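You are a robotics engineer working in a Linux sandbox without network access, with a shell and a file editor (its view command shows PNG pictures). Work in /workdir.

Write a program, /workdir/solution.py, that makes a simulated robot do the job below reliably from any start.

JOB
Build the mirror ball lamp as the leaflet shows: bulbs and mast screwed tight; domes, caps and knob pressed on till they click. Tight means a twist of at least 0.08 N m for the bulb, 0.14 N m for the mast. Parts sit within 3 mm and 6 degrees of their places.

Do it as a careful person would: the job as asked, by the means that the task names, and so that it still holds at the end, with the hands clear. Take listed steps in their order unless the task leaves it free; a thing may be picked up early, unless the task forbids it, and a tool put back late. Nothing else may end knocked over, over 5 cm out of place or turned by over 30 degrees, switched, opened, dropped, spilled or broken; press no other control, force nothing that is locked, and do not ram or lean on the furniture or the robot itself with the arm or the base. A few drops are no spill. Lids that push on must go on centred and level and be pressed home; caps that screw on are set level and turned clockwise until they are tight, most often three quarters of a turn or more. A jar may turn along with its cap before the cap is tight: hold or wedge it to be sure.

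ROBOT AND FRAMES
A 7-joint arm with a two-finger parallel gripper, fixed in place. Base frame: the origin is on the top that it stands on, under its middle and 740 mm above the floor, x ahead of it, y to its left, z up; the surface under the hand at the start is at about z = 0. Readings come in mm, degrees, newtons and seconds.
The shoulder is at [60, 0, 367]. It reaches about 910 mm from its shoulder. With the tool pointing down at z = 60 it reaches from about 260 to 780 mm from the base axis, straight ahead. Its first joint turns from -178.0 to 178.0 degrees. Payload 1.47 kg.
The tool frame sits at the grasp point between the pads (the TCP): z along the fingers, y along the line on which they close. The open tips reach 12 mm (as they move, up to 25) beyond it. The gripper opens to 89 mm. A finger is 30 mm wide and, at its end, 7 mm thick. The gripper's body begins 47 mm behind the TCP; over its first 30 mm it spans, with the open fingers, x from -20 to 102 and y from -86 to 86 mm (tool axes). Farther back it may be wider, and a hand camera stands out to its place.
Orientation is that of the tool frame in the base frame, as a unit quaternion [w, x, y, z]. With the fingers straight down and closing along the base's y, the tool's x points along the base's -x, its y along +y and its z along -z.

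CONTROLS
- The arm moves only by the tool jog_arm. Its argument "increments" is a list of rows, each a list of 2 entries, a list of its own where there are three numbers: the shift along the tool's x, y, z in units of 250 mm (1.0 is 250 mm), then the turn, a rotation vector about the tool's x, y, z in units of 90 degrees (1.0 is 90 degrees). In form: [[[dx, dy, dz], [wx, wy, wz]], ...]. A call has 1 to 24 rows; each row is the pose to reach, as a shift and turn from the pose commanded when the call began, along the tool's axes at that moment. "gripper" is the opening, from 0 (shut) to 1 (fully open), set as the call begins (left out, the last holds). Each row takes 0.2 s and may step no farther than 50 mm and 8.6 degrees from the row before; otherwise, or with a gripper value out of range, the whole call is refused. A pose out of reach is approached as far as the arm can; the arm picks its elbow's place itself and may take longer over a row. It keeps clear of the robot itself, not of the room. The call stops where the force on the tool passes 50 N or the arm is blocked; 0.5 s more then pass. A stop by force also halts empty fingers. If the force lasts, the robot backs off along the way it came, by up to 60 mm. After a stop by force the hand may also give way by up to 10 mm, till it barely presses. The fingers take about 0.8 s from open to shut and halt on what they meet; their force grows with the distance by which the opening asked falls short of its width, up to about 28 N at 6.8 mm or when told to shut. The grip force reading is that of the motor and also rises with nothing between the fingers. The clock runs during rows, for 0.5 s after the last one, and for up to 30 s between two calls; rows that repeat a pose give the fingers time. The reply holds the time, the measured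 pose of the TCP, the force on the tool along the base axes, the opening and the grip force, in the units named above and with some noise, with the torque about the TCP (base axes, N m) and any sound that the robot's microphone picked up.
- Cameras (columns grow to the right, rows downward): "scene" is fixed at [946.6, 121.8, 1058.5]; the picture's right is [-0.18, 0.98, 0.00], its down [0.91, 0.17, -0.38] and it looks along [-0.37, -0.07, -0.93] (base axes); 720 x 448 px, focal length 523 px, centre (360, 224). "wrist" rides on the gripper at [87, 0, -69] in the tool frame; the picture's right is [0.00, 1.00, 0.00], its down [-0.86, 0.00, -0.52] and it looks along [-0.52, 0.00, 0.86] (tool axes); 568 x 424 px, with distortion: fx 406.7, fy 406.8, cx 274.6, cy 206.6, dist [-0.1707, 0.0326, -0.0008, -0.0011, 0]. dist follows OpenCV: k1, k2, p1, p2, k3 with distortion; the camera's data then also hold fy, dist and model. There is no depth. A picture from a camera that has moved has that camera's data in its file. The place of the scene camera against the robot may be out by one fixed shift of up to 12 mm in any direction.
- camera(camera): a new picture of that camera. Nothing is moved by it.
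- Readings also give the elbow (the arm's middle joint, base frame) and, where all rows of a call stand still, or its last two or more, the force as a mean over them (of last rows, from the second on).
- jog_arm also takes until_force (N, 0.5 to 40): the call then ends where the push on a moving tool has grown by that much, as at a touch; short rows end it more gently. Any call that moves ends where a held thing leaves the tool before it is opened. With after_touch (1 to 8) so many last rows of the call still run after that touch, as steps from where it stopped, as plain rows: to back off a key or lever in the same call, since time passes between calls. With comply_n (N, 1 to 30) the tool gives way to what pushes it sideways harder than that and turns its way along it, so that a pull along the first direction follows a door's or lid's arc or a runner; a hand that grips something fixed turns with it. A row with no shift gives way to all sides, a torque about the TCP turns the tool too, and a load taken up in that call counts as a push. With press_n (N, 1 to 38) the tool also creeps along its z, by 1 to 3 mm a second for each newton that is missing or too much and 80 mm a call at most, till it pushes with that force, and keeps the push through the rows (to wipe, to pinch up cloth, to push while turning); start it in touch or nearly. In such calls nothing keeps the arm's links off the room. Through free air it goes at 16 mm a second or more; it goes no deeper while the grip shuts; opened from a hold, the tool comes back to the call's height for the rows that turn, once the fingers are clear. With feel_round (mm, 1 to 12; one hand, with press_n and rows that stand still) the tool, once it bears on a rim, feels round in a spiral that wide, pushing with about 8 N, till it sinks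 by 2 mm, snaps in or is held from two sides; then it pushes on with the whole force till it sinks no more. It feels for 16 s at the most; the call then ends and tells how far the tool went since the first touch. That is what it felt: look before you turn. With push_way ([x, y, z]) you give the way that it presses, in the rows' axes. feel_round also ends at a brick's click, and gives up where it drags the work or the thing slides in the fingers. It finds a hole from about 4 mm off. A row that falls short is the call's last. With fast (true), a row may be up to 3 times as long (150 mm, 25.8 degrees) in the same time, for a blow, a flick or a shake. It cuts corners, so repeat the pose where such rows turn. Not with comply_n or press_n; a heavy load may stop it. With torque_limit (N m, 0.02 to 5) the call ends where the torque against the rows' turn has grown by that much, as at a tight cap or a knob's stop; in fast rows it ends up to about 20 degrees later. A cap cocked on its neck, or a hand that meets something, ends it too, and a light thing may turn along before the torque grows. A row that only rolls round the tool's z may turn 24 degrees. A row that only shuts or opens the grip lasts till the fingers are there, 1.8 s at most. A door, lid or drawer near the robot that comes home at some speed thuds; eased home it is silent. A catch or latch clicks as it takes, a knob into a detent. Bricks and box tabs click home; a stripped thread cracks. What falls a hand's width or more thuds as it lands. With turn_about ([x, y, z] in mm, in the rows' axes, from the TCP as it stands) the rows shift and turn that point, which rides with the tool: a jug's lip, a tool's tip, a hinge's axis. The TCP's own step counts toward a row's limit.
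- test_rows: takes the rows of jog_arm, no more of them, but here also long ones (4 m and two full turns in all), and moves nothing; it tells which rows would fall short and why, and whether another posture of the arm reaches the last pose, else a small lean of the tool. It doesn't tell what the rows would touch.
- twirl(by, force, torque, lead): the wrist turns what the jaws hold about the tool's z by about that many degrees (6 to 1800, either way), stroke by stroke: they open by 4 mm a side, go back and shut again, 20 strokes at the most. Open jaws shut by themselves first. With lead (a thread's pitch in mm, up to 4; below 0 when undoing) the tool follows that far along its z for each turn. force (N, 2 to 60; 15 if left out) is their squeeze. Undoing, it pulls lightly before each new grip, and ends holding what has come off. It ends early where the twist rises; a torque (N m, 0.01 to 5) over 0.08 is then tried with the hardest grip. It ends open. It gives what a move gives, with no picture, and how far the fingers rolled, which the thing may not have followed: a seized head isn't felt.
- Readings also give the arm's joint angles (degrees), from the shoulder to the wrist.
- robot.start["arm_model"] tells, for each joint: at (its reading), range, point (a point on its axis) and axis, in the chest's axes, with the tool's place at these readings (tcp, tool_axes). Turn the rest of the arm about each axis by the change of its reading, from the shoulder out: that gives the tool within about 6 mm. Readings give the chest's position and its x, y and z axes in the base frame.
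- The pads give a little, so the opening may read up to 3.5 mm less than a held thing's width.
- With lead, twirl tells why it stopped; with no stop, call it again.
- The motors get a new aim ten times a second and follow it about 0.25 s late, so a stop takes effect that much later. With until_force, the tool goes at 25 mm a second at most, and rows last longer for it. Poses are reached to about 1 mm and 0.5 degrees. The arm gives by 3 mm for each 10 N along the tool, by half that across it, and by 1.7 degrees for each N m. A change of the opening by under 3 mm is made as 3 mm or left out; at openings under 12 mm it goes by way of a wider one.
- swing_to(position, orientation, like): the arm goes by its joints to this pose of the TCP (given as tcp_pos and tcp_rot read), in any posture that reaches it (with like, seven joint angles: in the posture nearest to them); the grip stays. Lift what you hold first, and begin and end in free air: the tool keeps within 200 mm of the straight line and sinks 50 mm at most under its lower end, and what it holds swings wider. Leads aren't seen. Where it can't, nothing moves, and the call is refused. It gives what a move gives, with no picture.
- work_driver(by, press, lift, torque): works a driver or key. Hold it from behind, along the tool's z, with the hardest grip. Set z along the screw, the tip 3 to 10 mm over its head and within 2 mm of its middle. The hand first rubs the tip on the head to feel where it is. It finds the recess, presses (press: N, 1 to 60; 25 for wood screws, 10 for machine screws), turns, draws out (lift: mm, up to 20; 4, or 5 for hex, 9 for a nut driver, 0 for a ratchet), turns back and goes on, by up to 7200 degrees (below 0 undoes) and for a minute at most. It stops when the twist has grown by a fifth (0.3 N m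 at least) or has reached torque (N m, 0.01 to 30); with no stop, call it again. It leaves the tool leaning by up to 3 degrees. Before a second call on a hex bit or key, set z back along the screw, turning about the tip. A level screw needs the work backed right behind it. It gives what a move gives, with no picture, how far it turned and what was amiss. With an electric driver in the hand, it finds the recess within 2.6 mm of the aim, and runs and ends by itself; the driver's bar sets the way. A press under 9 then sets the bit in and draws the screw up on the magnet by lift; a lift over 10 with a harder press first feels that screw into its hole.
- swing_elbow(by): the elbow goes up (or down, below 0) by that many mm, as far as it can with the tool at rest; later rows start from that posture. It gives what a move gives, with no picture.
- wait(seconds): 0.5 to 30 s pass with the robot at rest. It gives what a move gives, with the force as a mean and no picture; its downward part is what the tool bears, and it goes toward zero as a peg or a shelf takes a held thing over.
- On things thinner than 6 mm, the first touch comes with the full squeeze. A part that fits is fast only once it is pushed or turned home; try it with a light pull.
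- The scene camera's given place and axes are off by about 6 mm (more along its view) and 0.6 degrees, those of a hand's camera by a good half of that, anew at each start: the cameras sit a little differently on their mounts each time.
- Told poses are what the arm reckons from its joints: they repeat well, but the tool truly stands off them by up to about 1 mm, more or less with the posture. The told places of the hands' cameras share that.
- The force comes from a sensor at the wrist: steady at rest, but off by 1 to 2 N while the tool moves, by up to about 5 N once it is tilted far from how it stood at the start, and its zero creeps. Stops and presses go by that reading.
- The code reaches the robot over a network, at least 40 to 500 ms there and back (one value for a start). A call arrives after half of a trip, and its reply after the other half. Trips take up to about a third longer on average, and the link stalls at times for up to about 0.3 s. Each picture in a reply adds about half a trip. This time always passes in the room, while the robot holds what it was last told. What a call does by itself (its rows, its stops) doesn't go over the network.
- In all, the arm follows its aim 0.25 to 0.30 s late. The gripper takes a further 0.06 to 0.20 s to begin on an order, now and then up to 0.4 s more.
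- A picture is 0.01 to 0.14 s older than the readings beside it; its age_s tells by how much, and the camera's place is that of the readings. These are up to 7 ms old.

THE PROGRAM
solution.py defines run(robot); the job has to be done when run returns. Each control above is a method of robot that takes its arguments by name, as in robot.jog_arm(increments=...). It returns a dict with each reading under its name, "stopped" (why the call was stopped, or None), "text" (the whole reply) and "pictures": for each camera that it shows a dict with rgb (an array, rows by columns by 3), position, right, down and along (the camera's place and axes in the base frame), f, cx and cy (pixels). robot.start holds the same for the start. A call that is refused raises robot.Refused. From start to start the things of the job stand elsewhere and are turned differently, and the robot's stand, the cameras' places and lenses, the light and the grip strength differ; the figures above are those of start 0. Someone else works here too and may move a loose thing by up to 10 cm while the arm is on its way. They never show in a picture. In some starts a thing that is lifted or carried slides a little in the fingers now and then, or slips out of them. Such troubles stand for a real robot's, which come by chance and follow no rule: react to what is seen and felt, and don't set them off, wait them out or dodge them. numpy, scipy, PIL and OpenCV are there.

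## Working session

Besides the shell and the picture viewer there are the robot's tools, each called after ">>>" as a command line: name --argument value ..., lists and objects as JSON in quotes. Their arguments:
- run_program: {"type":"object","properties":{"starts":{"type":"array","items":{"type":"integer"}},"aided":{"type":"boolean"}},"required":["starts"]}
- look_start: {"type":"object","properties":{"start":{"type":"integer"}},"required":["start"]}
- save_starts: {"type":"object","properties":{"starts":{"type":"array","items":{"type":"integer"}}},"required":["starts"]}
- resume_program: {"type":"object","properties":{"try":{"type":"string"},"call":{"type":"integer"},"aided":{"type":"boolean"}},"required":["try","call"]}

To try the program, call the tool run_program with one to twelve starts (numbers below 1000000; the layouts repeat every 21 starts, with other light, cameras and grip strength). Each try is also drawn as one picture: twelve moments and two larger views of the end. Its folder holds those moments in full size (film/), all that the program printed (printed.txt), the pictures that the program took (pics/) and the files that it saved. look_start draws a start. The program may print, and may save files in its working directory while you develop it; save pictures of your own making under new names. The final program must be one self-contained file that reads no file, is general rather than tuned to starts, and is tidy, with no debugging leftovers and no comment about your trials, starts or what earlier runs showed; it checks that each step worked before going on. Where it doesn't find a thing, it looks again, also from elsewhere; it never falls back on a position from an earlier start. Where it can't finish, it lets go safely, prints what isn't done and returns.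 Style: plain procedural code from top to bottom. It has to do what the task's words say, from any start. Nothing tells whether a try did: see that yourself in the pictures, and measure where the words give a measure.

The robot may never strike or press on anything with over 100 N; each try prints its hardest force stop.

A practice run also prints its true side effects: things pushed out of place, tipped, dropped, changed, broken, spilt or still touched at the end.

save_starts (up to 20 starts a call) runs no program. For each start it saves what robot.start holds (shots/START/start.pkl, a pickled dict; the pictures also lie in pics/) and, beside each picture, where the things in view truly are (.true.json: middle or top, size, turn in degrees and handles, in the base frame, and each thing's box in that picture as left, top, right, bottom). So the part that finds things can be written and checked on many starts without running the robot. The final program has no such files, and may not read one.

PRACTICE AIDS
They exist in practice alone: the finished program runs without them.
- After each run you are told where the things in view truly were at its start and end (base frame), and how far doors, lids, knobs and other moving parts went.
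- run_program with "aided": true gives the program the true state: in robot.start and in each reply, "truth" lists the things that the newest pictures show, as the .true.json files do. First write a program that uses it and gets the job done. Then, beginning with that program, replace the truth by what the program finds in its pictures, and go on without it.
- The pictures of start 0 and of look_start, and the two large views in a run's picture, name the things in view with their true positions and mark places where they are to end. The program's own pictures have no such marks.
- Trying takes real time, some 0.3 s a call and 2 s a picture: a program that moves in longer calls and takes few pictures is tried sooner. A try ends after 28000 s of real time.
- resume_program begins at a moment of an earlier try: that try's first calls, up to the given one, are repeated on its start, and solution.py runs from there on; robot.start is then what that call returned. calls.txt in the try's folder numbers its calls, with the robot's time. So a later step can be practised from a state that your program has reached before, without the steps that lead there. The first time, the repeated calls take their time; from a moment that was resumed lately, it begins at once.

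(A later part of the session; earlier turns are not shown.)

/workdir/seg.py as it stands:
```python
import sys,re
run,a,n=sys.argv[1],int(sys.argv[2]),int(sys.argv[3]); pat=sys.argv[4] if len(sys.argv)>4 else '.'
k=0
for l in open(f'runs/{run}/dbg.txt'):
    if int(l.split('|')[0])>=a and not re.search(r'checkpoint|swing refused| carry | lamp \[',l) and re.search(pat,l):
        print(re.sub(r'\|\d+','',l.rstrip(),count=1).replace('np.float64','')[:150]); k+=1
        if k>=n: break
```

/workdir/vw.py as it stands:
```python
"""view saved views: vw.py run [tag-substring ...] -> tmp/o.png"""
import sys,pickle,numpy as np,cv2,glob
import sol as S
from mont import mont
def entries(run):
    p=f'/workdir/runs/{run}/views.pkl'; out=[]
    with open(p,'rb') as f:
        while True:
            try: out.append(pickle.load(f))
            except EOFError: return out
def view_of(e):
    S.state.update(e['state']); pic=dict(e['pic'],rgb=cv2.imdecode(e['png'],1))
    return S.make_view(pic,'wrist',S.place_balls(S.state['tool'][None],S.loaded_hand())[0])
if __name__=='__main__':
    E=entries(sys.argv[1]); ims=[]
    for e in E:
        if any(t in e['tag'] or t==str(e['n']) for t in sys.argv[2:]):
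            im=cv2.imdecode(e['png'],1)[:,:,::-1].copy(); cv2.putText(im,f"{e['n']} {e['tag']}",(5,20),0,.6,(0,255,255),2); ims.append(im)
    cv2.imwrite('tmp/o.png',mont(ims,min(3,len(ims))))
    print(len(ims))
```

```bash
cd /workdir; cat src/i_handling.py
```

```text
# ---------------------------------------------------------------- taking, holding and setting down

def refit_rack(view, fuse):
    """Fits the rack anew to this picture. Tells whether it is seen about where it was, with the fuse in it."""
    rack = state["rack"]["pose"]
    hidden = mask_before(view, rack[:3, 3], [fuse])
    rack = fit_pose([view], "rack", rack, [3, 3, 0.7, 0.1, 0.1, 1], pose(rack[:3, 3]), 7, [hidden])
    dbg('rack', (rack - state["rack"]["pose"])[:3, 3], np.array(likeness(view, "rack", rack, hidden)))  # DBG
    if likeness(view, "rack", rack, hidden)[0] < 0.4:
        return False
    state["rack"]["pose"] = rack
    place_fuse()
    fitted = fit_pose([view], "fuse", fuse["pose"], [0.7, 0.7, 0.7, 2, 2, 0.01], None, 4, [hidden])
    dbg('fuse', (fitted - fuse["pose"])[:3, 3], np.array(likeness(view, "fuse", fitted, hidden)))  # DBG
    fuse["racked"] = likeness(view, "fuse", fitted, hidden)[0] > 0.15
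    return fuse["racked"]


def refit(views, thing, either_way=False):
    """Fits a part that lies loose anew to these pictures. Tells whether it is seen about where it was."""
    kind = thing["kind"]
    frame, score = fit_loose(views, thing, thing["pose"], either_way)
    dbg('refit', kind, middle_of(kind, frame) - middle_of(kind, thing["pose"]), 'turn', angle_between(frame[:3, 2], thing["pose"][:3, 2]), 'score', score, 'of', thing["match"], 'err', dbg_error(kind, frame))  # DBG
    usual = thing["match"]
    if "faint" in PARTS[kind]:
        usual = PARTS[kind]["faint"] if len(views) == 1 else 0.55
    elif kind == "fuse" and abs(frame[2, 2]) > 0.9:  # Its sides hardly show.
        usual = 0.4
    if score < (0.77 - 0.12 * thing["doubts"]) * usual:
        return False
    thing["pose"] = frame
    return True


def inspect(robot, thing):
    """Looks down on a loose part from two sides, which shows best whether it is there and which end is which."""
    DBG['tag'] = 'ends ' + thing['kind']  # DBG
    if not refit(look_closely(robot, middle_of(thing["kind"], thing["pose"])), thing, True):
        thing["doubts"] = min(thing["doubts"] + 1, 3)
        lose(thing)
        raise Trouble(f"the {thing['kind']} is not where it was")
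    tell_ends(robot, thing)


def refit_held(view):
    """Measures how the held part sits between the fingers. Gives how far its foot is from where it was thought."""
    kind, before = state["held"]["kind"], view["tool"] @ state["in_hand"]
    pivot = pose(grip_point(kind, before), view["tool"][:3, :3])
    wide = radius_of(kind) > state["width"] / 2 + 4
    hidden = cover(view, place_balls(view["tool"][None], hand_balls(state["width"]))[0]) & wide
    down = -UP @ view["tool"][:3, :3] * [1, 0, 1]
    frame = fit_pose([view], kind, before, [2, 0.5, 2, 0.5, 0.7, 0.5], pivot, 8, [hidden])
    fits = [(likeness(view, kind, frame, hidden)[0] + 0.12, frame)]
    end_on = kind == "bulb"  # The camera looks nearly along a bulb, where its shading easily passes for a swing.
    for slide, swung in ((0, 0), (5, 0), (10, 0), (2, -10), (2, 10), (2, -25), (2, 25)):
        guess = nudged(pivot, np.r_[slide * down, 0, swung, 0])
        spread = [3, 0.5, 3, 0.7, 1 if end_on and not swung else 4, 0.7]
        frame = fit_pose([view], kind, guess @ inverse(pivot) @ before, spread, guess, 12, [hidden])
        fits.append((likeness(view, kind, frame, hidden)[0] - abs(swung) / 400 - 0.1 * bool(end_on and swung), frame))
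    edges, frame = max(fits, key=lambda fit: fit[0])
    sight, moved = unit(pivot[:3, 3] - view["pose"][:3, 3]), grip_point(kind, frame) - pivot[:3, 3]
    frame = shifted(frame, -sight * (moved @ sight) * ramp(np.linalg.norm(np.cross(moved, sight)), 4, 1.5))
    dbg('held', kind, 'foot', (frame - before)[:3, 3], 'turn', angle_between(frame[:3, 2], before[:3, 2]), np.array([f[0] for f in fits]), 'err', dbg_error(kind, frame))  # DBG
    if edges < 0.4:
        raise Trouble(f"the {kind} does not sit between the fingers as it should")
    state["in_hand"] = inverse(view["tool"]) @ frame
    return np.linalg.norm((frame - before)[:3, 3])


def seated_match(view, kind, seat):
    """How well the picture shows such a part at this seat on the lamp."""
    frame = state["lamp"]["pose"] @ seat
    hidden = mask_before(view, middle_of(kind, frame), [seated(kind, seat[:2, 3])])
    if kind == "fuse":
        kind, frame = "fuse top", shifted(frame, UP * (length_of("fuse") - length_of("fuse top")))
    fitted = fit_pose([view], kind, frame, [0.7, 0.7, 0.7, 1, 1, 0.01], None, 4, [hidden])
    edges, colour, share = likeness(view, kind, fitted, hidden)
    dbg('seated', kind, (fitted - frame)[:3, 3], np.array([edges, colour, share]), 'err', dbg_error(kind, frame))  # DBG
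    return edges * ramp(colour, 0, 0.3) * ramp(share, 0.15, 0.35) * (np.linalg.norm((fitted - frame)[:3, 3]) < 3)


def seen_seated(robot, kind, seat):
    """Whether such a part is at this seat on the lamp, seen from here or else from two other sides."""
    DBG['tag'] = 'after ' + kind  # DBG
    views = [take_view(robot)]
    while True:
        if refit_lamp(views[-1]) is False:
            find_lamp(robot)
        if seated_match(views[-1], kind, seat) > (0.3 if kind == "fuse" else 0.45):
            return True
        if len(views) == 3:
            return False
        views.append(look_at(robot, middle_of(kind, state["lamp"]["pose"] @ seat), 220, (20, 35), views))


def check_seated(robot, thing):
    if not seen_seated(robot, thing["kind"], thing["seat"]):
        lose(thing)
        raise Trouble(f"the {thing['kind']} is not seen in its place")


def draw_back(robot):
    jog(robot, shifted(state["tool"], -BACK * state["tool"][:3, 2]), step=15)


def reach_in(robot, target):
    """Brings the open fingers round a part, gently."""
    settle(robot, shifted(target, -30 * target[:3, 2]), 0.5)
    if jog(robot, target, step=5, until_force=6)["stopped"] and np.linalg.norm((state["tool"] - target)[:3, 3]) > 2:
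        raise Trouble("the fingers met something on their way to the part")


def approach(robot, thing, behind):
    """Takes the hand to this posture behind a part, and makes sure that the part is still there."""
    travel(robot, behind)
    before, tool = thing["pose"], state["tool"]
    DBG['tag'] = 'pre ' + thing['kind']  # DBG
    if thing["seat"] is not None:
        check_seated(robot, thing)
    elif thing["racked"]:
        if not refit_rack(take_view(robot), thing):
            find_rack(robot)
            raise Trouble("the fuse is not where it was")
    elif not refit([take_view(robot)], thing):
        inspect(robot, thing)
    kind = thing["kind"]
    moved = np.linalg.norm(grip_point(kind, thing["pose"]) - grip_point(kind, before))
    if moved > 7 or angle_between(thing["pose"][:3, 2], before[:3, 2]) > (15 if kind == "bulb" else 30):
        raise Trouble(f"the {kind} lies otherwise than it seemed")
    if np.abs(state["tool"] - tool).max() > 1:
        travel(robot, behind)


def grasp(robot, plan):
    """Shuts the fingers on a part as planned. Gives the force and torque that were read just before."""
    thing, kind = plan["thing"], plan["thing"]["kind"]
    set_opening(robot, plan["opening"])
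    approach(robot, thing, plan["behind"])
    target = thing["pose"] @ plan["grasp"]
    try:
        reach_in(robot, target)
        unloaded = rest(robot)
        if plan["width"] < THIN and abs(thing["pose"][2, 2]) < 0.5:
            jog(robot, shifted(target, -UP * 5), step=1, until_force=3)
            ease(robot, unloaded[0], 1)
            dbg('touched', (state["tool"] - target)[:3, 3], state["force"] - unloaded[0])  # DBG
        set_opening(robot, 0)
        dbg('grip', kind, state["width"], 'expected', plan["width"], 'F', state["force"])  # DBG
        if abs(state["width"] - plan["width"]) > max(3.6, 0.07 * plan["width"]):
            set_opening(robot, plan["opening"])
            raise Trouble(f"the fingers did not close on the {kind}")
    except Trouble:
        draw_back(robot)
        state["shunned"].append(plan["behind"])
        if thing["seat"] is None and not thing["racked"]:
            lose(thing)
        raise
    state.update(held=thing, in_hand=inverse(state["tool"]) @ target @ inverse(plan["grip"]), gripped=state["width"])
    state["in_hand"][1, 3] = inverse(plan["grip"])[1, 3]
    return unloaded


def take(robot, plan):
    """Takes a loose part as planned and lifts it."""
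    grasp(robot, plan)
    plan["thing"]["racked"] = False
    move(robot, shifted(state["tool"], plan["lift"]), step=15)


def aim(place):
    """The tool's pose that stands the held part at this place, with the least turn from how the tool is now."""
    part = state["tool"] @ state["in_hand"]
    return pose(place[:3, 3], swing_onto(part[:3, 2], place[:3, 2]) @ part[:3, :3]) @ inverse(state["in_hand"])


def rate_carry(places, lift):
    return rate_places(state["held"], inverse(state["in_hand"]), state["width"], shifted(places, UP * 2), lift)


def carry(robot, places, lift):
    """Carries the held part to this lift above the easiest of these places, and gives that place."""
    joints, costs = rate_carry(places, lift)
    costs += np.abs(joints[:, 1] - state["joints"]).max(axis=1) / 400
    dbg('carry', costs.min())  # DBG
    if not np.isfinite(costs.min()):
        raise Trouble(f"there is no way to set the {state['held']['kind']} down")
    travel(robot, joints[costs.argmin(), 1])
    return places[costs.argmin()]


def let_go(robot):
    """Opens the fingers, wide enough also for a part that has slid to their root, and draws back."""
    state["held"] = None
    set_opening(robot, max(state["width"], state["gripped"]) + 11)
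    draw_back(robot)


def put_down(robot, places):
    """Sets the held part down on the table at one of these places."""
    place = carry(robot, places, LIFT)
    DBG['tag'] = 'put ' + state['held']['kind']  # DBG
    try:
        refit_held(take_view(robot))
    except Trouble as trouble:
        print(trouble)
    unloaded = rest(robot)[0]
    thing = state["held"]
    if jog(robot, aim(shifted(place, UP * 25)), step=5, until_force=6)["stopped"]:
        ease(robot, unloaded, 1)
    for _ in range(3):
        height = thing["pose"][2, 3]
        jog(robot, aim(shifted(place, -UP * 8)), step=2, until_force=5)
        ease(robot, unloaded, 1)
        if not place[2, 3] + 5 < thing["pose"][2, 3] < height - 1:
            break
    dbg('put', thing['kind'], (thing["pose"] - place)[:3, 3], state["force"] - unloaded)  # DBG
    let_go(robot)
    thing["pose"] = shifted(place, (thing["pose"] - place)[:3, 3] * [1, 1, 0])


def put_aside(robot):
    """Frees the hand: the part goes to a free spot on the table, standing or lying as suits the grip.

    If neither does, it is let go from fingers that point straight down, as low over the table as can be.
    """
    thing = state["held"]
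    rises = resting_rises(thing["kind"], True)[:1 if thing["kind"] in ("bulb", "mast") else 2]
    places = np.vstack([places_on_table(thing, rise) for rise in rises])
    if not np.isfinite(rate_carry(places, LIFT)[1].min()):
        height = loaded_hand()[:, 2:].sum(axis=1).max() + 1
        places = spun([pose(spot + UP * height, turn([0, 1, 0], 180)) for spot in free_spots(thing)]) @ state["in_hand"]
    put_down(robot, places)
```

```bash
cd /workdir; cat src/j_building.py
```

```text
# ---------------------------------------------------------------- setting parts on the lamp

SCREWED = ("bulb", "mast")
# Twists on the mast in N m: the one aimed at, and what will do if the fingers slip first. Both are well over tight.
MAST_TWIST, LEAST_MAST_TWIST = 0.26, 0.21


def fetch(robot, kind, spot):
    """Takes a part of this kind in a grip that serves to set it on the lamp."""
    for moves in range(5):
        if all(thing["pose"] is None for thing in loose(kind)):
            find_part(robot, loose(kind)[0])
        things = [thing for thing in loose(kind) if thing["pose"] is not None]
        things = [thing for thing in things if strayed(thing)] or things
        reachable = [thing for thing in things if distance_out(thing) < OUT_OF_REACH]
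        for thing in reachable:
            if not thing["ends_known"]:
                inspect(robot, thing)
        plan = cheapest(plan_grasp(thing, *places_on_lamp(kind, spot))
                        for thing in reachable if not toppled_ball(thing))
        dbg('=====', kind, plan_text(plan), distance_out(things[0]))  # DBG
        easy = EASY + 6 * moves
        if plan["cost"] < easy or not rearrange(robot, reachable, plan["cost"] - 2, easy):
            if plan is not NO_PLAN:
                return take(robot, plan)
            if distance_out(things[0]) > WITHIN_REACH and kind != "mast" and loose("mast"):
                rake_in(robot, things[0])
            elif not clear_round(robot, things[0]):
                break
    lose(things[0])
    raise Trouble(f"there is no way to take the {kind}")


def foot_height():
    return apply(inverse(state["lamp"]["pose"]), state["held"]["pose"][:3, 3])[2]


def press(robot, force, **options):
    """Pushes straight down with this force."""
    way = (-UP @ state["tool"][:3, :3]).tolist()
    return note(robot.jog_arm(increments=[[[0, 0, 0], [0, 0, 0]]] * 8, press_n=force, push_way=way, **options))


def holds_fast(robot, unloaded):
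    """Tries the held part with a light pull. Tells whether the lamp holds it."""
    ease(robot, unloaded, 1)
    height = foot_height()
    for _ in range(10):
        if foot_height() > height + 3 or (state["force"] - unloaded)[2] < -3:
            break
        jog(robot, shifted(state["tool"], UP * 0.8), hold=1)
    fast = (state["force"] - unloaded)[2] < -3
    dbg('pull', foot_height() - height, state["force"] - unloaded, 'fast', fast)  # DBG
    ease(robot, unloaded)
    return fast


def lower(robot, unloaded):
    """Lowers the held part onto its place, feeling for the way where it meets a rim. Tells whether it went on.

    A bulb is in its socket as soon as it is low enough, unless it was dragged aside and so tilted in the fingers.
    """
    bulb, start = state["held"]["kind"] == "bulb", state["tool"]
    meets, low, end = PARTS[state["held"]["kind"]]["way"]
    bottom, enough, felt = low - 6 * (low < end + 10), low + min(meets - low, 12) / 2, False
    for _ in range(8):
        height = foot_height()
        stopped = jog(robot, shifted(state["tool"], UP * (bottom - height)), step=2 if meets < low + 30 else 4,
                      until_force=6)["stopped"]
        ease(robot, unloaded, 2 * bool(stopped))
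        dbg('down', foot(), state["force"] - unloaded)  # DBG
        if not stopped or foot_height() < (enough if bulb else low + 2):
            break
        if foot_height() > height - 1:
            if felt:
                break
            if foot_height() < low + 7 and holds_fast(robot, unloaded):
                return True
            felt = press(robot, 8, feel_round=4)
            ease(robot, unloaded, 2)
            dbg('felt', foot(), state["force"] - unloaded)  # DBG
    return foot_height() < enough and not (bulb and np.linalg.norm((state["tool"] - start)[:2, 3]) > 3)


def click(robot, unloaded):
    """Presses the held part on, harder and harder, till a light pull shows that it is fast."""
    for force in (15, 24, 33):
        press(robot, force)
        dbg('press', force, foot(), state["force"] - unloaded)  # DBG
        if holds_fast(robot, unloaded):
            return True
    return False


def leave_on_lamp(robot, spot, height):
    """Lets the held part go, and notes it as sitting at this height."""
    thing = state["held"]
    let_go(robot)
    thing["seat"] = pose([*spot, height])
    set_lamp(state["lamp"]["pose"])


def hover(robot, spot):
    """Brings the held part close over its place, with the lamp and the part's seat in the fingers freshly measured."""
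    kind, looked = state["held"]["kind"], False
    for _ in range(5):
        carry(robot, *places_on_lamp(kind, spot))
        DBG['tag'] = 'hover ' + kind  # DBG
        view = take_view(robot)
        seen = refit_lamp(view)
        if seen is False or seen is None and not looked:
            find_lamp(robot)
            looked = True
        elif refit_held(view) < 6:
            return settle(robot, aim(state["lamp"]["pose"] @ pose([*spot, PARTS[kind]["way"][0] + 7])))
    raise Trouble(f"the {kind} can't be brought over its place")


def set_on(robot, spot):
    """Carries the held part to the lamp, sets it on its place and lets it go.

    A bulb gets one try in each grip, since a miss tilts it between the fingers.
    """
    kind = state["held"]["kind"]
    meets, low, end = PARTS[kind]["way"]
    for _ in range(1 if kind == "bulb" else 3):
        hover(robot, spot)
        unloaded = rest(robot)[0]
        if lower(robot, unloaded) and (not PARTS[kind].get("clicks") or click(robot, unloaded)):
            break
        lifted = shifted(state["tool"], UP * (meets + 30 - foot_height()))
        stuck = jog(robot, lifted, step=2 if meets < low + 30 else 4, until_force=6)["stopped"]
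        if stuck and holds_fast(robot, unloaded):
            break
    else:
        raise Trouble(f"the {kind} does not go on")
    leave_on_lamp(robot, spot, low if kind in SCREWED else end)


def press_again(robot, thing):
    """Takes a part that sits on its place and presses it till it is fast."""
    plan = plan_grasp(thing, spun(thing["pose"]), LIFT)
    if plan is NO_PLAN:
        raise Trouble(f"there is no way to press the {thing['kind']} on")
    fast = click(robot, grasp(robot, plan)[0])
    leave_on_lamp(robot, thing["seat"][:2, 3], thing["seat"][2, 3])
    if not fast:
        raise Trouble(f"the {thing['kind']} does not click")


def twirl_from_above(robot, thing, height, **options):
    """Takes a loosely set part from above, with the finger tips at this height of it, and screws it in."""
    width = 2 * radius_of(thing["kind"], height + 3)
    grasps = spun(pose([0, 0, height + tip_depth(width)], turn([0, 1, 0], 180)))
    joints, costs = rate(thing["pose"] @ grasps, width, width + 14, obstacles([thing]), UP * 40)
    if not np.isfinite(costs.min()):
        raise Trouble(f"there is no way to turn the {thing['kind']}")
    best = (costs + np.abs(joints[:, 2] - state["joints"]).max(axis=1) / 400).argmin()
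    set_opening(robot, width + 14)
    approach(robot, thing, joints[best, 2])
    try:
        reach_in(robot, thing["pose"] @ grasps[best])
        top = state["tool"][2, 3]  # DBG
        reply = note(robot.twirl(**options))
        dbg('twirled', top - state["tool"][2, 3])  # DBG
    finally:
        draw_back(robot)
    thing["seat"][2, 3] = PARTS[thing["kind"]]["way"][2]
    set_lamp(state["lamp"]["pose"])
    return reply


def screw_bulb(robot, bulb):
    reply = twirl_from_above(robot, bulb, 28.5, by=1800, force=15, torque=0.2, lead=3)
    if "torque asked for" not in str(reply["stopped"]):
        raise Trouble("the bulb did not become tight")


def tighten_nut(robot, mast):
    """One stroke on the mast's nut, in small steps that feel the twist. Tells whether it became tight."""
    plan = plan_grasp(mast, spun(mast["pose"]), LIFT, MAST_NUT)
    dbg('nut', plan_text(plan))  # DBG
    if plan is NO_PLAN:
        raise Trouble("there is no way to take the mast's nut")
    force, torque = grasp(robot, plan)
    twists, axis = [0.0] * 3, mast["pose"][:3, 3]
    for _ in range(14):
        ahead = pose(axis, turn(UP, -8)) @ pose(-axis) @ state["tool"]
        gap = clearance(place_balls(ahead[None], hand_balls(plan["width"] + 11)), obstacles())[0]
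        if twists[-1] > MAST_TWIST or gap < 2:
            break
        row = [[0, 0, 0], (-UP @ state["tool"][:3, :3] * 3 / 90).tolist()]
        note(robot.jog_arm(increments=[row] * 3, turn_about=apply(inverse(state["tool"]), axis).tolist()))
        lever = (state["tool"][:3, 3] - axis) / 1000
        twists.append((state["torque"] - torque + np.cross(lever, state["force"] - force))[2])
        dbg('twist', twists[-1], state["force"] - force)  # DBG
    leave_on_lamp(robot, STUD, mast["seat"][2, 3])
    return twists[-1] > MAST_TWIST or np.convolve(twists, np.ones(4) / 4).max() > LEAST_MAST_TWIST


def screw_mast(robot, mast):
    """Runs the mast down by its rod, then tightens it by its nut."""
    twirl_from_above(robot, mast, 135, by=1440, force=15, lead=1)
    if not any(tighten_nut(robot, mast) for _ in range(3)):
        raise Trouble("the mast did not become tight")


def fell_home(robot, thing, spot):
    """Whether a part that was lost near its place is seen to sit on it."""
    kind = thing["kind"]
    if np.linalg.norm((thing["near"] - apply(state["lamp"]["pose"], [*spot, 0]))[:2]) < 40 and not seated(kind, spot):
        for height in PARTS[kind]["way"][2:0:-1][:1 + (kind in SCREWED)]:
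            if seen_seated(robot, kind, pose([*spot, height])):
                thing["seat"] = pose([*spot, height])
                set_lamp(state["lamp"]["pose"])
                return True
    return False


def do_step(robot, kind, spot):
    """One step of the leaflet. After a trouble it frees the hand, looks again and goes on from where things are."""
    state["shunned"] = []
    dbg_checkpoint(f'before {state.get("done", 0)} {kind}')  # DBG
    for attempt in range(20):
        try:
            if thing := state["held"]:
                put_aside(robot)
                lose(thing)
            for thing in loose():
                lost = thing["pose"] is None and thing["near"] is not None
                if lost and not (thing["kind"] == kind and fell_home(robot, thing, spot)):
                    find_part(robot, thing)
            if not seated(kind, spot):
                for thing in loose():
                    if kind == "mast" and thing["kind"] != "mast" and attempt < 10:
                        bring_near(robot, thing)
                fetch(robot, kind, spot)
                set_on(robot, spot)
            elif PARTS[kind].get("clicks"):
                press_again(robot, seated(kind, spot))
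            if kind in SCREWED:
                (screw_bulb if kind == "bulb" else screw_mast)(robot, seated(kind, spot))
            check_seated(robot, seated(kind, spot))
            return True
        except (Trouble, robot.Refused) as trouble:
            print(f"{kind}: {trouble}")
            dbg('TROUBLE', trouble)  # DBG
            dbg_checkpoint('trouble')  # DBG
    return False


def stand_clear(robot):
    """Sets down what is still in the hand, straight below if there is no other way, and takes the hand away."""
    try:
        if state["held"]:
            put_aside(robot)
    except (Trouble, robot.Refused) as trouble:
        print(trouble)
    try:
        if state["held"]:
            jog(robot, shifted(state["tool"], -UP * state["tool"][2, 3]), step=5, until_force=5)
            let_go(robot)
        if state["lamp"]["pose"] is not None:
            look_at(robot, apply(state["lamp"]["pose"], UP * 100), 400)
    except (Trouble, robot.Refused) as trouble:
        print(trouble)


def run(robot):
    robot = Counting(robot)  # DBG
    begin(robot) if not dbg_restore(robot) else note(robot.start)  # DBG:    begin(robot)
    done = state.get("done", 0)  # DBG:    done = 0
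    try:
        explore(robot) if 'CKPT' not in globals() else None  # DBG:        explore(robot)
        while done < len(STEPS) and do_step(robot, *STEPS[done]):
            done += 1
            state["done"] = done  # DBG
    except (Trouble, robot.Refused) as trouble:
        print(trouble)
    dbg_checkpoint('end')  # DBG
    stand_clear(robot)
    print("Not done: " + ", ".join(kind for kind, _ in STEPS[done:]) if STEPS[done:] else "The lamp is built.")
```

```bash
cd /workdir; cat src/f_motion.py; cat src/c_room.py
```

```text
# ---------------------------------------------------------------- moving

FULL_OPENING = 89.0
CARRY_PIECE = 50.0
JOINT_WEIGHTS = np.array([1, 1, 0.7, 0.8, 0.5, 0.5, 0.25])  # How much each joint's turn moves the hand.


def lose(thing):
    """Notes that the thing is no longer where it was, and where to look for it first."""
    thing.update(near=middle_of(thing["kind"], thing["pose"]), pose=None, seat=None, racked=False)


def note(reply):
    """Keeps the readings of a reply. They also tell when a held part is gone."""
    w, x, y, z = reply["tcp_rot"]
    state.update(tool=pose(reply["tcp_pos"], Rotation.from_quat([x, y, z, w]).as_matrix()),
                 joints=np.array(reply["joint angles"], float), width=min(reply["width"], FULL_OPENING),
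                 force=np.array(reply["ft_force"], float), torque=np.array(reply["ft_torque"], float))
    dbg_reply(reply)  # DBG
    thing = state["held"]
    if thing:
        thing["pose"] = state["tool"] @ state["in_hand"]
        if state["width"] < 1.2 or "left the tool" in str(reply["stopped"]):
            state["held"] = None
            lose(thing)
            raise Trouble(f"the {thing['kind']} slipped out of the fingers")
    return reply


def rows_to(target, step):
    """Rows for jog_arm that lead straight to this pose."""
    move = inverse(state["tool"]) @ target
    shift, twist = move[:3, 3], turn_vector(move[:3, :3])
    count = int(max(np.linalg.norm(shift) / step, np.linalg.norm(twist) / 8)) + 1
    shares = np.arange(1, count + 1) / count
    return [[(share * shift / 250).tolist(), (share * twist / 90).tolist()] for share in shares]


def jog(robot, target, step=30.0, hold=0, **options):
    """A straight move of the tool. hold: so many more rows stand still at the end."""
    state["swung"] = False
    for _ in range(8):
        rows = rows_to(target, step)
        reply = note(robot.jog_arm(increments=(rows + rows[-1:] * hold)[:24], **options))
        if len(rows) <= 24 or reply["stopped"]:
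            break
    return reply


def move(robot, target, step=30.0, **options):
    """A straight move that is not meant to meet anything."""
    stopped = jog(robot, target, step, **options)["stopped"]
    if stopped:
        raise Trouble(f"a move was stopped: {stopped}")


def set_opening(robot, width):
    return note(robot.jog_arm(increments=[[[0, 0, 0], [0, 0, 0]]], gripper=float(np.clip(width / FULL_OPENING, 0, 1))))


def settle(robot, target, within=0.3):
    """Moves warily to the pose, and again as long as the tool reads off it sideways."""
    for _ in range(4):
        move(robot, target, step=5, until_force=8)
        if np.linalg.norm((state["tool"] - target)[:2, 3]) < within:
            break


def rest(robot):
    """The force and the torque that the sensor reads while the tool stands still."""
    note(robot.wait(seconds=0.5))
    return state["force"], state["torque"]


def ease(robot, unloaded, push=0.0):
    """Gives way to the forces on the tool till it only pushes down by so much (below 0: pulls up)."""
    for _ in range(6):
        excess = state["force"] - unloaded - UP * push
        if np.abs(excess).max() < 1.8:
            break
        jog(robot, shifted(state["tool"], np.clip(excess * [0.13, 0.13, 0.3], -5, 5)), hold=1)


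def swing(robot, joints, halvings=3):
    """Goes by the joints to this posture. A way that the robot refuses is halved.

    Only out of a posture that no swing has led to, a short piece is gone straight instead.
    """
    target = tool_poses(joints[None])[0]
    x, y, z, w = Rotation.from_matrix(target[:3, :3]).as_quat().tolist()
    try:
        reply = robot.swing_to(position=target[:3, 3].tolist(), orientation=[w, x, y, z], like=joints.tolist())
        if reply["stopped"]:  # A sudden stop leaves the arm swaying.
            dbg_reply(reply)  # DBG
            reply = dict(robot.wait(seconds=1.5), stopped=reply["stopped"])
        state["swung"] = True
        note(reply)
    except robot.Refused as refusal:
        dbg('swing refused', halvings, state["joints"], joints, refusal)  # DBG
        if halvings:
            swing(robot, (state["joints"] + joints) / 2, halvings - 1)
            return swing(robot, joints, halvings - 1)
        if state["swung"]:
            raise Trouble(f"the arm can't swing there: {refusal}") from refusal
        reply = jog(robot, target)
    if reply["stopped"]:
        raise Trouble(f"the arm was stopped on its way: {reply['stopped']}")


def leg_is_free(start, end, gaps, caution):
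    """Whether the arm passes clear of everything as it goes by the joints from one posture to another.

    The room that is asked for grows from what the two ends have, by caution mm for each degree of the way.
    """
    sweep = np.abs(end - start) @ JOINT_WEIGHTS
    shares = np.linspace(0, 1, int(sweep / 3) + 4)
    first, last = np.minimum(gaps, 8 + 17 * caution) - 3
    needed = np.minimum(45, np.minimum(first + caution * sweep * shares, last + caution * sweep * (1 - shares)))
    return (posture_clearance(start + shares[:, None] * (end - start)) >= needed).all()


def route(start, end, caution, scatter=0):
    """Postures that lead clear of everything to the end posture, over higher ones where need be; else None.

    scatter: so many more postures round each end, picked at random, may serve as well.
    """
    ends = np.array([start, end])
    if leg_is_free(start, end, posture_clearance(ends), caution):
        return [end]
    tools = tool_poses(ends)
    lifted = [shifted(tools, UP * height - tools[:, :3, 2] * back)
              for height, back in ((50, 0), (120, 0), (220, 0), (340, 0), (0, 70), (70, 70))]
    nodes, reached = solve_joints(np.vstack(lifted), np.tile(ends, (len(lifted), 1)), settle=0)
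    hubs = [(q[0], -5, 0, 110, 0, 75, q[6]) for q in ends] + [(q[0], -10, 0, 85, 0, 70, q[6]) for q in ends]
    raised = [q - (0, shoulder, 0, elbow, 0, 0, 0) for q in ends
              for shoulder, elbow in ((15, 0), (35, 0), (0, 25), (20, 25), (40, 45))]
    raised += [ends.mean(axis=0) - (0, shoulder, 0, 0, 0, 0, 0) for shoulder in (6, 12, 20)]
    raised += list(np.random.default_rng(len(state["shunned"])).normal(np.repeat(ends, scatter, axis=0), 14))
    nodes = np.vstack([nodes[reached], hubs, np.clip(raised, *state["joint_range"].T + [[5], [-5]])])
    nodes = np.vstack([ends, nodes[posture_clearance(nodes) > 20]])
    gaps, spots = posture_clearance(nodes), tool_poses(nodes)[:, :3, 3]
    costs = 40 + np.abs(nodes[:, None] - nodes) @ JOINT_WEIGHTS + np.linalg.norm(spots[:, None] - spots, axis=2) / 2
    checked = set()
    while True:
        distances, before = dijkstra(costs, indices=0, return_predecessors=True)
        if not np.isfinite(distances[1]):
            return None
        way = [1]
        while way[0]:
            way.insert(0, before[way[0]])
        legs = [leg for leg in zip(way, way[1:]) if leg not in checked]
        if not legs:
            return list(nodes[way[1:]])
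        for i, j in legs:
            checked.add((i, j))
            if not leg_is_free(nodes[i], nodes[j], gaps[[i, j]], caution):
                costs[i, j] = np.inf


def follow(robot, joints):
    """Goes by the joints to this posture, in pieces so short that the tool stays near a straight line.

    With a part in the hand they are shorter still, so that the hand never gathers the speed to fling it.
    """
    start = state["joints"]
    tools = tool_poses(start + np.linspace(0, 1, 9)[:, None] * (joints - start))[:, :3, 3]
    bulge = np.linalg.norm(tools - np.linspace(tools[0], tools[-1], 9), axis=1).max()
    sink = min(tools[0, 2], tools[-1, 2]) - tools[:, 2].min()
    length = np.linalg.norm(np.diff(tools, axis=0), axis=1).sum()
    pieces = int(max(np.sqrt(max(bulge / 130, sink / 30)), length / CARRY_PIECE if state["held"] else 0)) + 1
    for share in np.arange(1, pieces + 1) / pieces:
        swing(robot, start + share * (joints - start))


def travel(robot, joints):
    """Takes the arm through free air to this posture."""
    start = state["joints"]
    way = route(start, joints, 1.0) or route(start, joints, 0.25) or route(start, joints, 0.25, 80)
    try:
        if not way:
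            raise Trouble("there is no free way for the arm")
        for goal in way:
            follow(robot, goal)
        if np.abs(state["tool"] - tool_poses(joints[None])[0])[:3, 3].max() > 15:
            raise Trouble("the arm did not get there")
    except Trouble:
        state["shunned"].append(joints)
        raise


# ---------------------------------------------------------------- the room: how far things are from the robot

FAR = 80.0  # Distances beyond this are not told apart.
LAMP_POSTS = [(spot, radius, top) for spot in SOCKETS.values() for radius, top in ((11, SOCKET_TOP), (22, 48))]
LAMP_POSTS += [(HOLDER, 8, 55), (SHAFT, 3, 55), (STUD, 3, 60), (STUD, 16, 48)]


def outside(beyond):
    """The distance to a solid, from how far a point lies beyond each of its faces."""
    return np.linalg.norm(np.maximum(beyond, 0), axis=-1) + np.minimum(beyond.max(axis=-1), 0)


def to_box(points, middle, half):
    return outside(np.abs(points - middle) - half)


def to_post(points, spot, radius, top):
    return outside(np.column_stack([np.linalg.norm(points[:, :2] - spot, axis=1) - radius, points[:, 2] - top]))


def distance_to(kind, points):
    """From points in a thing's own frame to its surface; below 0 inside."""
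    if kind == "lamp":
        plate = to_box(points, (0, 0, 0), (*PLATE_HALF, PLATE_TOP))
        return np.min([plate] + [to_post(points, *post) for post in LAMP_POSTS], axis=0)
    if kind == "rack":
        return to_box(points, (RACK_MIDDLE, 0, 0), (*RACK_HALF, RACK_TOP))
    if kind == "leaflet":
        face = points @ unit([0, -LEAFLET_TOP, LEAFLET_BACK])
        return np.maximum(to_box(points, (0, 100, 0), (LEAFLET_HALF_WIDTH, 100, LEAFLET_TOP)), face) - 3
    corners = np.array([(0, 0)] + PARTS[kind]["outline"] + [(0, length_of(kind))], float)
    spots, sides = np.column_stack([np.hypot(points[:, 0], points[:, 1]), points[:, 2]]), np.diff(corners, axis=0)
    offsets = spots[:, None] - corners[:-1]
    along = np.clip((offsets * sides).sum(axis=2) / (sides ** 2).sum(axis=1), 0, 1)
    distance = np.linalg.norm(offsets - along[..., None] * sides, axis=2).min(axis=1)
    return np.where(spots[:, 0] < radius_of(kind, spots[:, 1]), -distance, distance)


def bounds_of(kind):
    """A ball round the thing, in its own frame."""
    if kind in PARTS:
        return np.array([0, 0, length_of(kind) / 2]), np.hypot(length_of(kind) / 2, radius_of(kind))
    return {"lamp": ([0, 0, 20], 150), "rack": ([RACK_MIDDLE, 0, 0], 146), "leaflet": ([0, 100, 130], 270)}[kind]


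def part_balls(kind):
    """Balls along a part's axis that fill it, in its own frame."""
    heights = np.linspace(0.5, length_of(kind) - 0.5, int(length_of(kind) / 9) + 2)
    radii = radius_of(kind, heights)
    if kind == "ball":
        return np.array([(0, 0, 38, 39), (0, 0, 82, 12)], float)
    inset = np.minimum(0.6 * radii, length_of(kind) / 2)
    return np.column_stack([0 * heights, 0 * heights, np.clip(heights, inset, length_of(kind) - inset), radii])


def obstacles(skip=()):
    return [thing for thing in state["things"] if thing["pose"] is not None and thing is not state["held"]
            and not any(thing is other for other in skip)]


def clearance(balls, things, table=True):
    """For each row of balls the least gap to these things and the table."""
    centres, radii = balls[..., :3].reshape(-1, 3), balls[..., 3].ravel()
    gaps = np.minimum(centres[:, 2] - radii, FAR) if table else np.full(len(radii), FAR)
    for thing in things:
        middle, size = bounds_of(thing["kind"])
        near = np.linalg.norm(centres - apply(thing["pose"], middle), axis=1) - size - radii < gaps
        local = apply(inverse(thing["pose"]), centres[near])
        gaps[near] = np.minimum(gaps[near], distance_to(thing["kind"], local) - radii[near])
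    return gaps.reshape(balls.shape[:-1]).min(axis=-1)


def stand_clearance(balls):
    """The same for the robot's own stand and column."""
    centres = balls[..., :3].reshape(-1, 3)
    distance = np.min([to_box(centres, (*STAND_MIDDLE, 80), (*STAND_HALF, 21)), to_post(centres, (0, 0), 102, 70),
                       to_post(centres, (0, 0), 85, 450), to_post(centres, STAND_POLE, 30, 2000)], axis=0)
    return (distance.reshape(balls.shape[:-1]) - balls[..., 3]).min(axis=-1)


def loaded_hand():
    """Balls that fill the hand and what it holds, in the tool frame."""
    balls = hand_balls(state["width"])
    if state["held"]:
        balls = np.vstack([balls, place_balls(state["in_hand"][None], part_balls(state["held"]["kind"]))[0]])
    return balls


def arm_clearance(joints, things):
    """How free the arm is of these things and the table. It keeps farther off its own column and the pole."""
    balls = arm_balls(joints)
    pole = np.linalg.norm(balls[..., :2] - STAND_POLE, axis=2) - balls[..., 3]
    forearm = balls[:, state["link_balls"][:, 0] > 4]
    return np.min([clearance(balls, things), pole.min(axis=1) - 62, stand_clearance(forearm) - 32], axis=0)


def posture_clearance(joints):
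    """How free the whole robot stands at these joint angles. Until the leaflet is found, it may be anywhere."""
    hand = place_balls(tool_poses(joints), loaded_hand())
    pole = np.linalg.norm(hand[..., :2] - STAND_POLE, axis=2) - hand[..., 3]
    gaps = np.min([clearance(hand, obstacles()), stand_clearance(hand), pole.min(axis=1) - 65,
                   arm_clearance(joints, obstacles())], axis=0)
    if state["leaflet"]["pose"] is None:
        balls = np.concatenate([hand, arm_balls(joints)], axis=1)
        gaps = np.minimum(gaps, (balls[..., 2] - balls[..., 3]).min(axis=1) - LEAFLET_TOP)
    return gaps
```

```bash
cd /workdir; python3 seg.py 045_start181 355 120 | cut -c1-220; cat tmp/t_tight.py
```

```text
357 seated bulb [-0.03,0.07,0.04] [0.68,0.99,1.0] err -
362    . z 101.1 F [-0.3,-0.5,-0.1] T [0.08,-0.04,0.0] w 38.4 {'stopped': 'the twist at the wrist rose to the torque asked for','fingers rolled': 908.
362 twirled 7.3
364 seated bulb [0.09,0.18,0.15] [0.76,0.77,1.0] err -
364 ===== bulb NONE 532.7
364 rearrange c11.0/sl80/tilt17/o5 (10,0,5,(25.6),0.0)
367 refit bulb [-0.24,0.33,0.01] turn 3.3 score 0.84 of 0.75 err -
372    . z 38.0 F [-0.2,-0.6,-0.5] T [0.04,-0.07,-0.02] w 29.9 {'stopped': 'row 7: touch'}
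373 TROUBLE the fingers met something on their way to the part
377 assign bulb [0.7] [478.8,25.9,13.5] err -
381 close bulb 0.8 [478.9,25.0,13.5] err -
381 found bulb 0.8 [478.9,25.0,13.5] err -
381 ===== bulb NONE 532.7
381 rearrange c11.2/sl-80/tilt18/o5 (10,0,5,(25.6),0.0)
384 refit bulb [-0.3,0.24,-0.01] turn 0.25 score 0.86 of 0.75 err -
386    . z 37.5 F [0.0,-1.0,0.0] T [0.09,-0.07,-0.02] w 29.9 {'stopped': 'row 6: touch'}
387 TROUBLE the fingers met something on their way to the part
391 assign bulb [0.75] [478.6,26.0,13.5] err -
395 close bulb 0.85 [478.7,25.7,13.5] err -
395 found bulb 0.85 [478.7,25.7,13.5] err -
395 ===== bulb NONE 532.7
395 rearrange c12.0/sl-110/tilt20/o5 (-20,0,5,(25.6),1.2091070270273838)
398 refit bulb [0.21,0.79,0.03] turn 0.55 score 0.86 of 0.75 err -
403    . z 39.9 F [0.3,-0.4,0.8] T [-0.01,-0.02,-0.01] w 29.9 {'stopped': 'row 7: touch'}
404 TROUBLE the fingers met something on their way to the part
408 assign bulb [0.8] [527.9,68.9,13.5] err -
412 close bulb 0.9 [527.9,68.8,13.5] err -
412 found bulb 0.9 [527.9,68.8,13.5] err -
412 ===== bulb NONE 532.3
412 rearrange c11.1/sl110/tilt19/o5 (-20,0,5,(25.6),1.2091070270274153)
415 refit bulb [0.44,-0.02,0.05] turn 1.7 score 0.83 of 0.75 err -
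418    . z 37.7 F [-0.8,-0.1,0.8] T [0.0,-0.1,-0.03] w 29.9 {'stopped': 'row 6: touch'}
419 TROUBLE the fingers met something on their way to the part
423 assign bulb [0.79] [528.0,68.8,13.5] err -
427 close bulb 0.92 [527.8,68.9,13.5] err -
427 found bulb 0.92 [527.8,68.9,13.5] err -
427 ===== bulb NONE 532.2
427 rearrange c12.2/sl-90/tilt5/o5 (-20,0,5,(25.6),1.2144070175341386)
430 refit bulb [-0.52,-0.43,-0.0] turn 1.6 score 0.9 of 0.75 err -
434    . z 35.3 F [-0.8,-0.4,-0.2] T [0.07,-0.13,0.0] w 30.4 {'stopped': 'row 6: touch'}
435 TROUBLE the fingers met something on their way to the part
439 assign bulb [0.75] [478.9,25.3,13.5] err -
443 close bulb 0.82 [478.8,26.4,13.5] err -
443 found bulb 0.82 [478.8,26.4,13.5] err -
443 ===== bulb NONE 532.2
443 rearrange c11.3/sl90/tilt11/o5 (-10,0,5,(25.6),0.0)
446 refit bulb [0.1,-0.56,0.05] turn 3.2 score 0.93 of 0.75 err -
450    . z 39.6 F [-0.8,-0.5,0.7] T [0.06,-0.1,-0.04] w 30.4 {'stopped': 'row 6: touch'}
451 TROUBLE the fingers met something on their way to the part
455 assign bulb [0.7] [478.6,26.6,13.5] err -
459 close bulb 0.79 [478.8,25.8,13.5] err -
459 found bulb 0.79 [478.8,25.8,13.5] err -
459 ===== bulb NONE 532.2
459 rearrange c11.3/sl90/tilt11/o5 (-8,-5,5,57.8,0.0)
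462 refit bulb [-0.04,0.76,0.02] turn 4.1 score 0.83 of 0.75 err -
464    . z 61.3 F [-1.4,-0.8,1.7] T [0.09,-0.1,0.02] w 63.2 {'stopped': 'row 3: touch'}
465 TROUBLE the fingers met something on their way to the part
469 assign bulb [0.69] [478.8,26.6,13.5] err -
473 close bulb 0.79 [478.9,26.0,13.5] err -
473 found bulb 0.79 [478.9,26.0,13.5] err -
473 ===== bulb NONE 532.2
473 rearrange c11.6/sl90/tilt12/o5 (-8,-5,5,57.8,0.0)
477 refit bulb [-0.37,0.59,0.04] turn 4.5 score 0.54 of 0.75 err -
481 refit bulb [0.07,0.55,0.01] turn 3.9 score 0.79 of 0.75 err -
485    . z 61.1 F [-0.6,-0.5,0.6] T [0.05,-0.12,0.0] w 63.2 {'stopped': 'row 3: touch'}
486 TROUBLE the fingers met something on their way to the part
490 assign bulb [0.71] [478.9,26.9,13.5] err -
494 close bulb 0.79 [478.8,26.1,13.5] err -
494 found bulb 0.79 [478.8,26.1,13.5] err -
494 ===== bulb NONE 532.2
494 rearrange c12.9/sl-60/tilt34/o5 (20,0,5,(25.6),1.002587834705619)
497 refit bulb [0.26,-0.75,0.04] turn 2.2 score 0.67 of 0.75 err -
502 grip bulb 29.9 expected 25.6 F [-0.6,0.0,-0.1]
504 TROUBLE the fingers did not close on the bulb
508 assign bulb [0.73] [477.5,28.0,13.5] err -
512 close bulb 0.85 [477.4,27.6,13.5] err -
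512 found bulb 0.85 [477.4,27.6,13.5] err -
512 ===== bulb NONE 532.2
512 rearrange c11.6/sl-90/tilt10/o5 (-10,0,5,(25.6),0.004747159327345596)
515 refit bulb [0.23,-0.12,0.0] turn 2.3 score 0.91 of 0.75 err -
519 grip bulb 26.0 expected 25.6 F [-0.8,0.4,0.2]
535 held bulb foot [0.38,0.36,-0.57] turn 0.51 [0.88,0.78,0.77,0.51,0.6,0.66,0.41,0.38] err -
538    . z 34.0 F [-0.5,-0.3,0.0] T [0.05,-0.06,-0.01] w 26.0 {'stopped': 'row 16: touch'}
538 put bulb [-0.5,-0.2,-1.0] [-0.1,-0.1,0.1]
540 ===== bulb c5.2/sl70/tilt22/o18 532.2
543 refit bulb [-6.1,0.8,-0.0] turn 1.8 score 0.89 of 0.75 err -
547 grip bulb 25.5 expected 25.6 F [-0.1,-0.1,-0.2]
565 held bulb foot [-0.63,0.86,0.49] turn 0.07 [0.71,0.62,0.63,0.54,0.54,0.55,0.36,0.15] err -
571    . z 102.2 F [-1.2,0.2,-0.2] T [0.09,0.02,-0.1] w 25.5 {'stopped': 'row 10: touch'}
571 down [70.5,-54.6,57.6] [0.2,-0.6,0.4]
577 seated bulb [0.09,0.13,0.01] [0.66,0.74,1.0] err -
580    . z 101.3 F [-0.3,-0.3,-0.6] T [0.06,-0.04,-0.01] w 38.4 {'stopped': 'the twist at the wrist rose to the torque asked for','fingers rolled': 90
580 twirled 7.4
582 seated bulb [0.16,0.07,0.2] [0.83,0.83,1.0] err -
582 ===== bulb NONE 532.2
582 rearrange c10.5/sl90/tilt40/o14 (8,2.5,14,57.8,0.0)
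586 refit bulb [0.03,0.18,0.03] turn 2.8 score 0.83 of 0.75 err -
591 grip bulb 58.0 expected 57.8 F [-0.6,-0.1,0.0]
609 held bulb foot [0.62,-0.38,-0.69] turn 0.06 [0.37,0.35,0.34,0.35,0.22,0.21,0.17,0.18] err -
612    . z 34.1 F [0.1,-0.1,0.6] T [0.03,-0.05,-0.02] w 58.0 {'stopped': 'row 14: touch'}
612 put bulb [-0.6,0.1,2.0] [0.5,-0.1,0.8]
614 ===== bulb c6.0/sl70/tilt22/o18 360.2
617 refit bulb [2.3,-5.7,0.0] turn 5.9 score 0.92 of 0.75 err -
617 TROUBLE the bulb lies otherwise than it seemed
617 ===== bulb c5.3/sl70/tilt20/o18 366.4
620 refit bulb [0.23,-0.09,0.01] turn 0.4 score 0.94 of 0.75 err -
624 grip bulb 25.5 expected 25.6 F [-1.3,-0.4,0.4]
641 held bulb foot [-1.1,0.9,0.6] turn 0.06 [0.67,0.56,0.55,0.48,0.51,0.48,0.36,0.14] err -
647    . z 101.3 F [-2.2,1.3,0.5] T [0.04,-0.05,-0.14] w 25.5 {'stopped': 'row 11: touch'}
647 down [-69.9,-54.2,56.3] [-1.0,0.9,0.5]
653 seated bulb [-0.07,-0.03,-0.25] [0.68,0.89,1.0] err -
657    . z 100.8 F [-0.5,-0.1,0.5] T [0.02,-0.07,-0.01] w 38.0 {'stopped': 'the twist at the wrist rose to the torque asked for','fingers rolled': 903
657 twirled 7.8
659 seated bulb [0.1,-0.13,0.18] [0.8,0.95,1.0] err -
659 near collar 798.0
659 rearrange c3.6/sl10/tilt10/o18 True
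663 refit collar [-0.82,0.29,-0.01] turn 0.02 score 0.87 of 0.75 err -
670 grip collar 31.3 expected 32.0 F [-0.6,-0.7,0.1]
698 held collar foot [0.7,1.1,-1.0] turn 0.46 [0.93,0.82,0.83,0.45,0.8,0.8,0.63,0.74] err -
701    . z 28.8 F [-0.4,-0.1,0.4] T [0.01,-0.01,-0.01] w 31.3 {'stopped': 'row 16: touch'}
import sys,numpy as np, sol as S
from vw import entries, view_of
S.dbg=lambda *a:None
E=entries('041_start160')
for n in (306,321,336,382,401,418,436):
    e=[e for e in E if e['n']==n][0]; v=view_of(e)
    tool=S.state['tool']; c=tool[:3,3]+80*tool[:3,2]
    t=min([t for t in S.state['things'] if t['kind']=='bulb' and t['pose'] is not None],key=lambda t:np.linalg.norm(S.middle_of('bulb',t['pose'])-c))
    planned=S.shifted(tool,80*tool[:3,2]); g=S.inverse(t['pose'])@planned
    S.refit([v],t); new=t['pose']@g
    out=[]
    for T in (planned,new):
        out.append([round(float(min(S.clearance(S.place_balls(S.shifted(T,-b*T[:3,2])[None],S.hand_balls(S.state['width'])),[o],table=False)[0] for b in (0,3,6,10))),1) for o in (S.state['rack'],S.state['lamp'],t)])
    print(n,'target z %.1f'%new[2,3],out)
```

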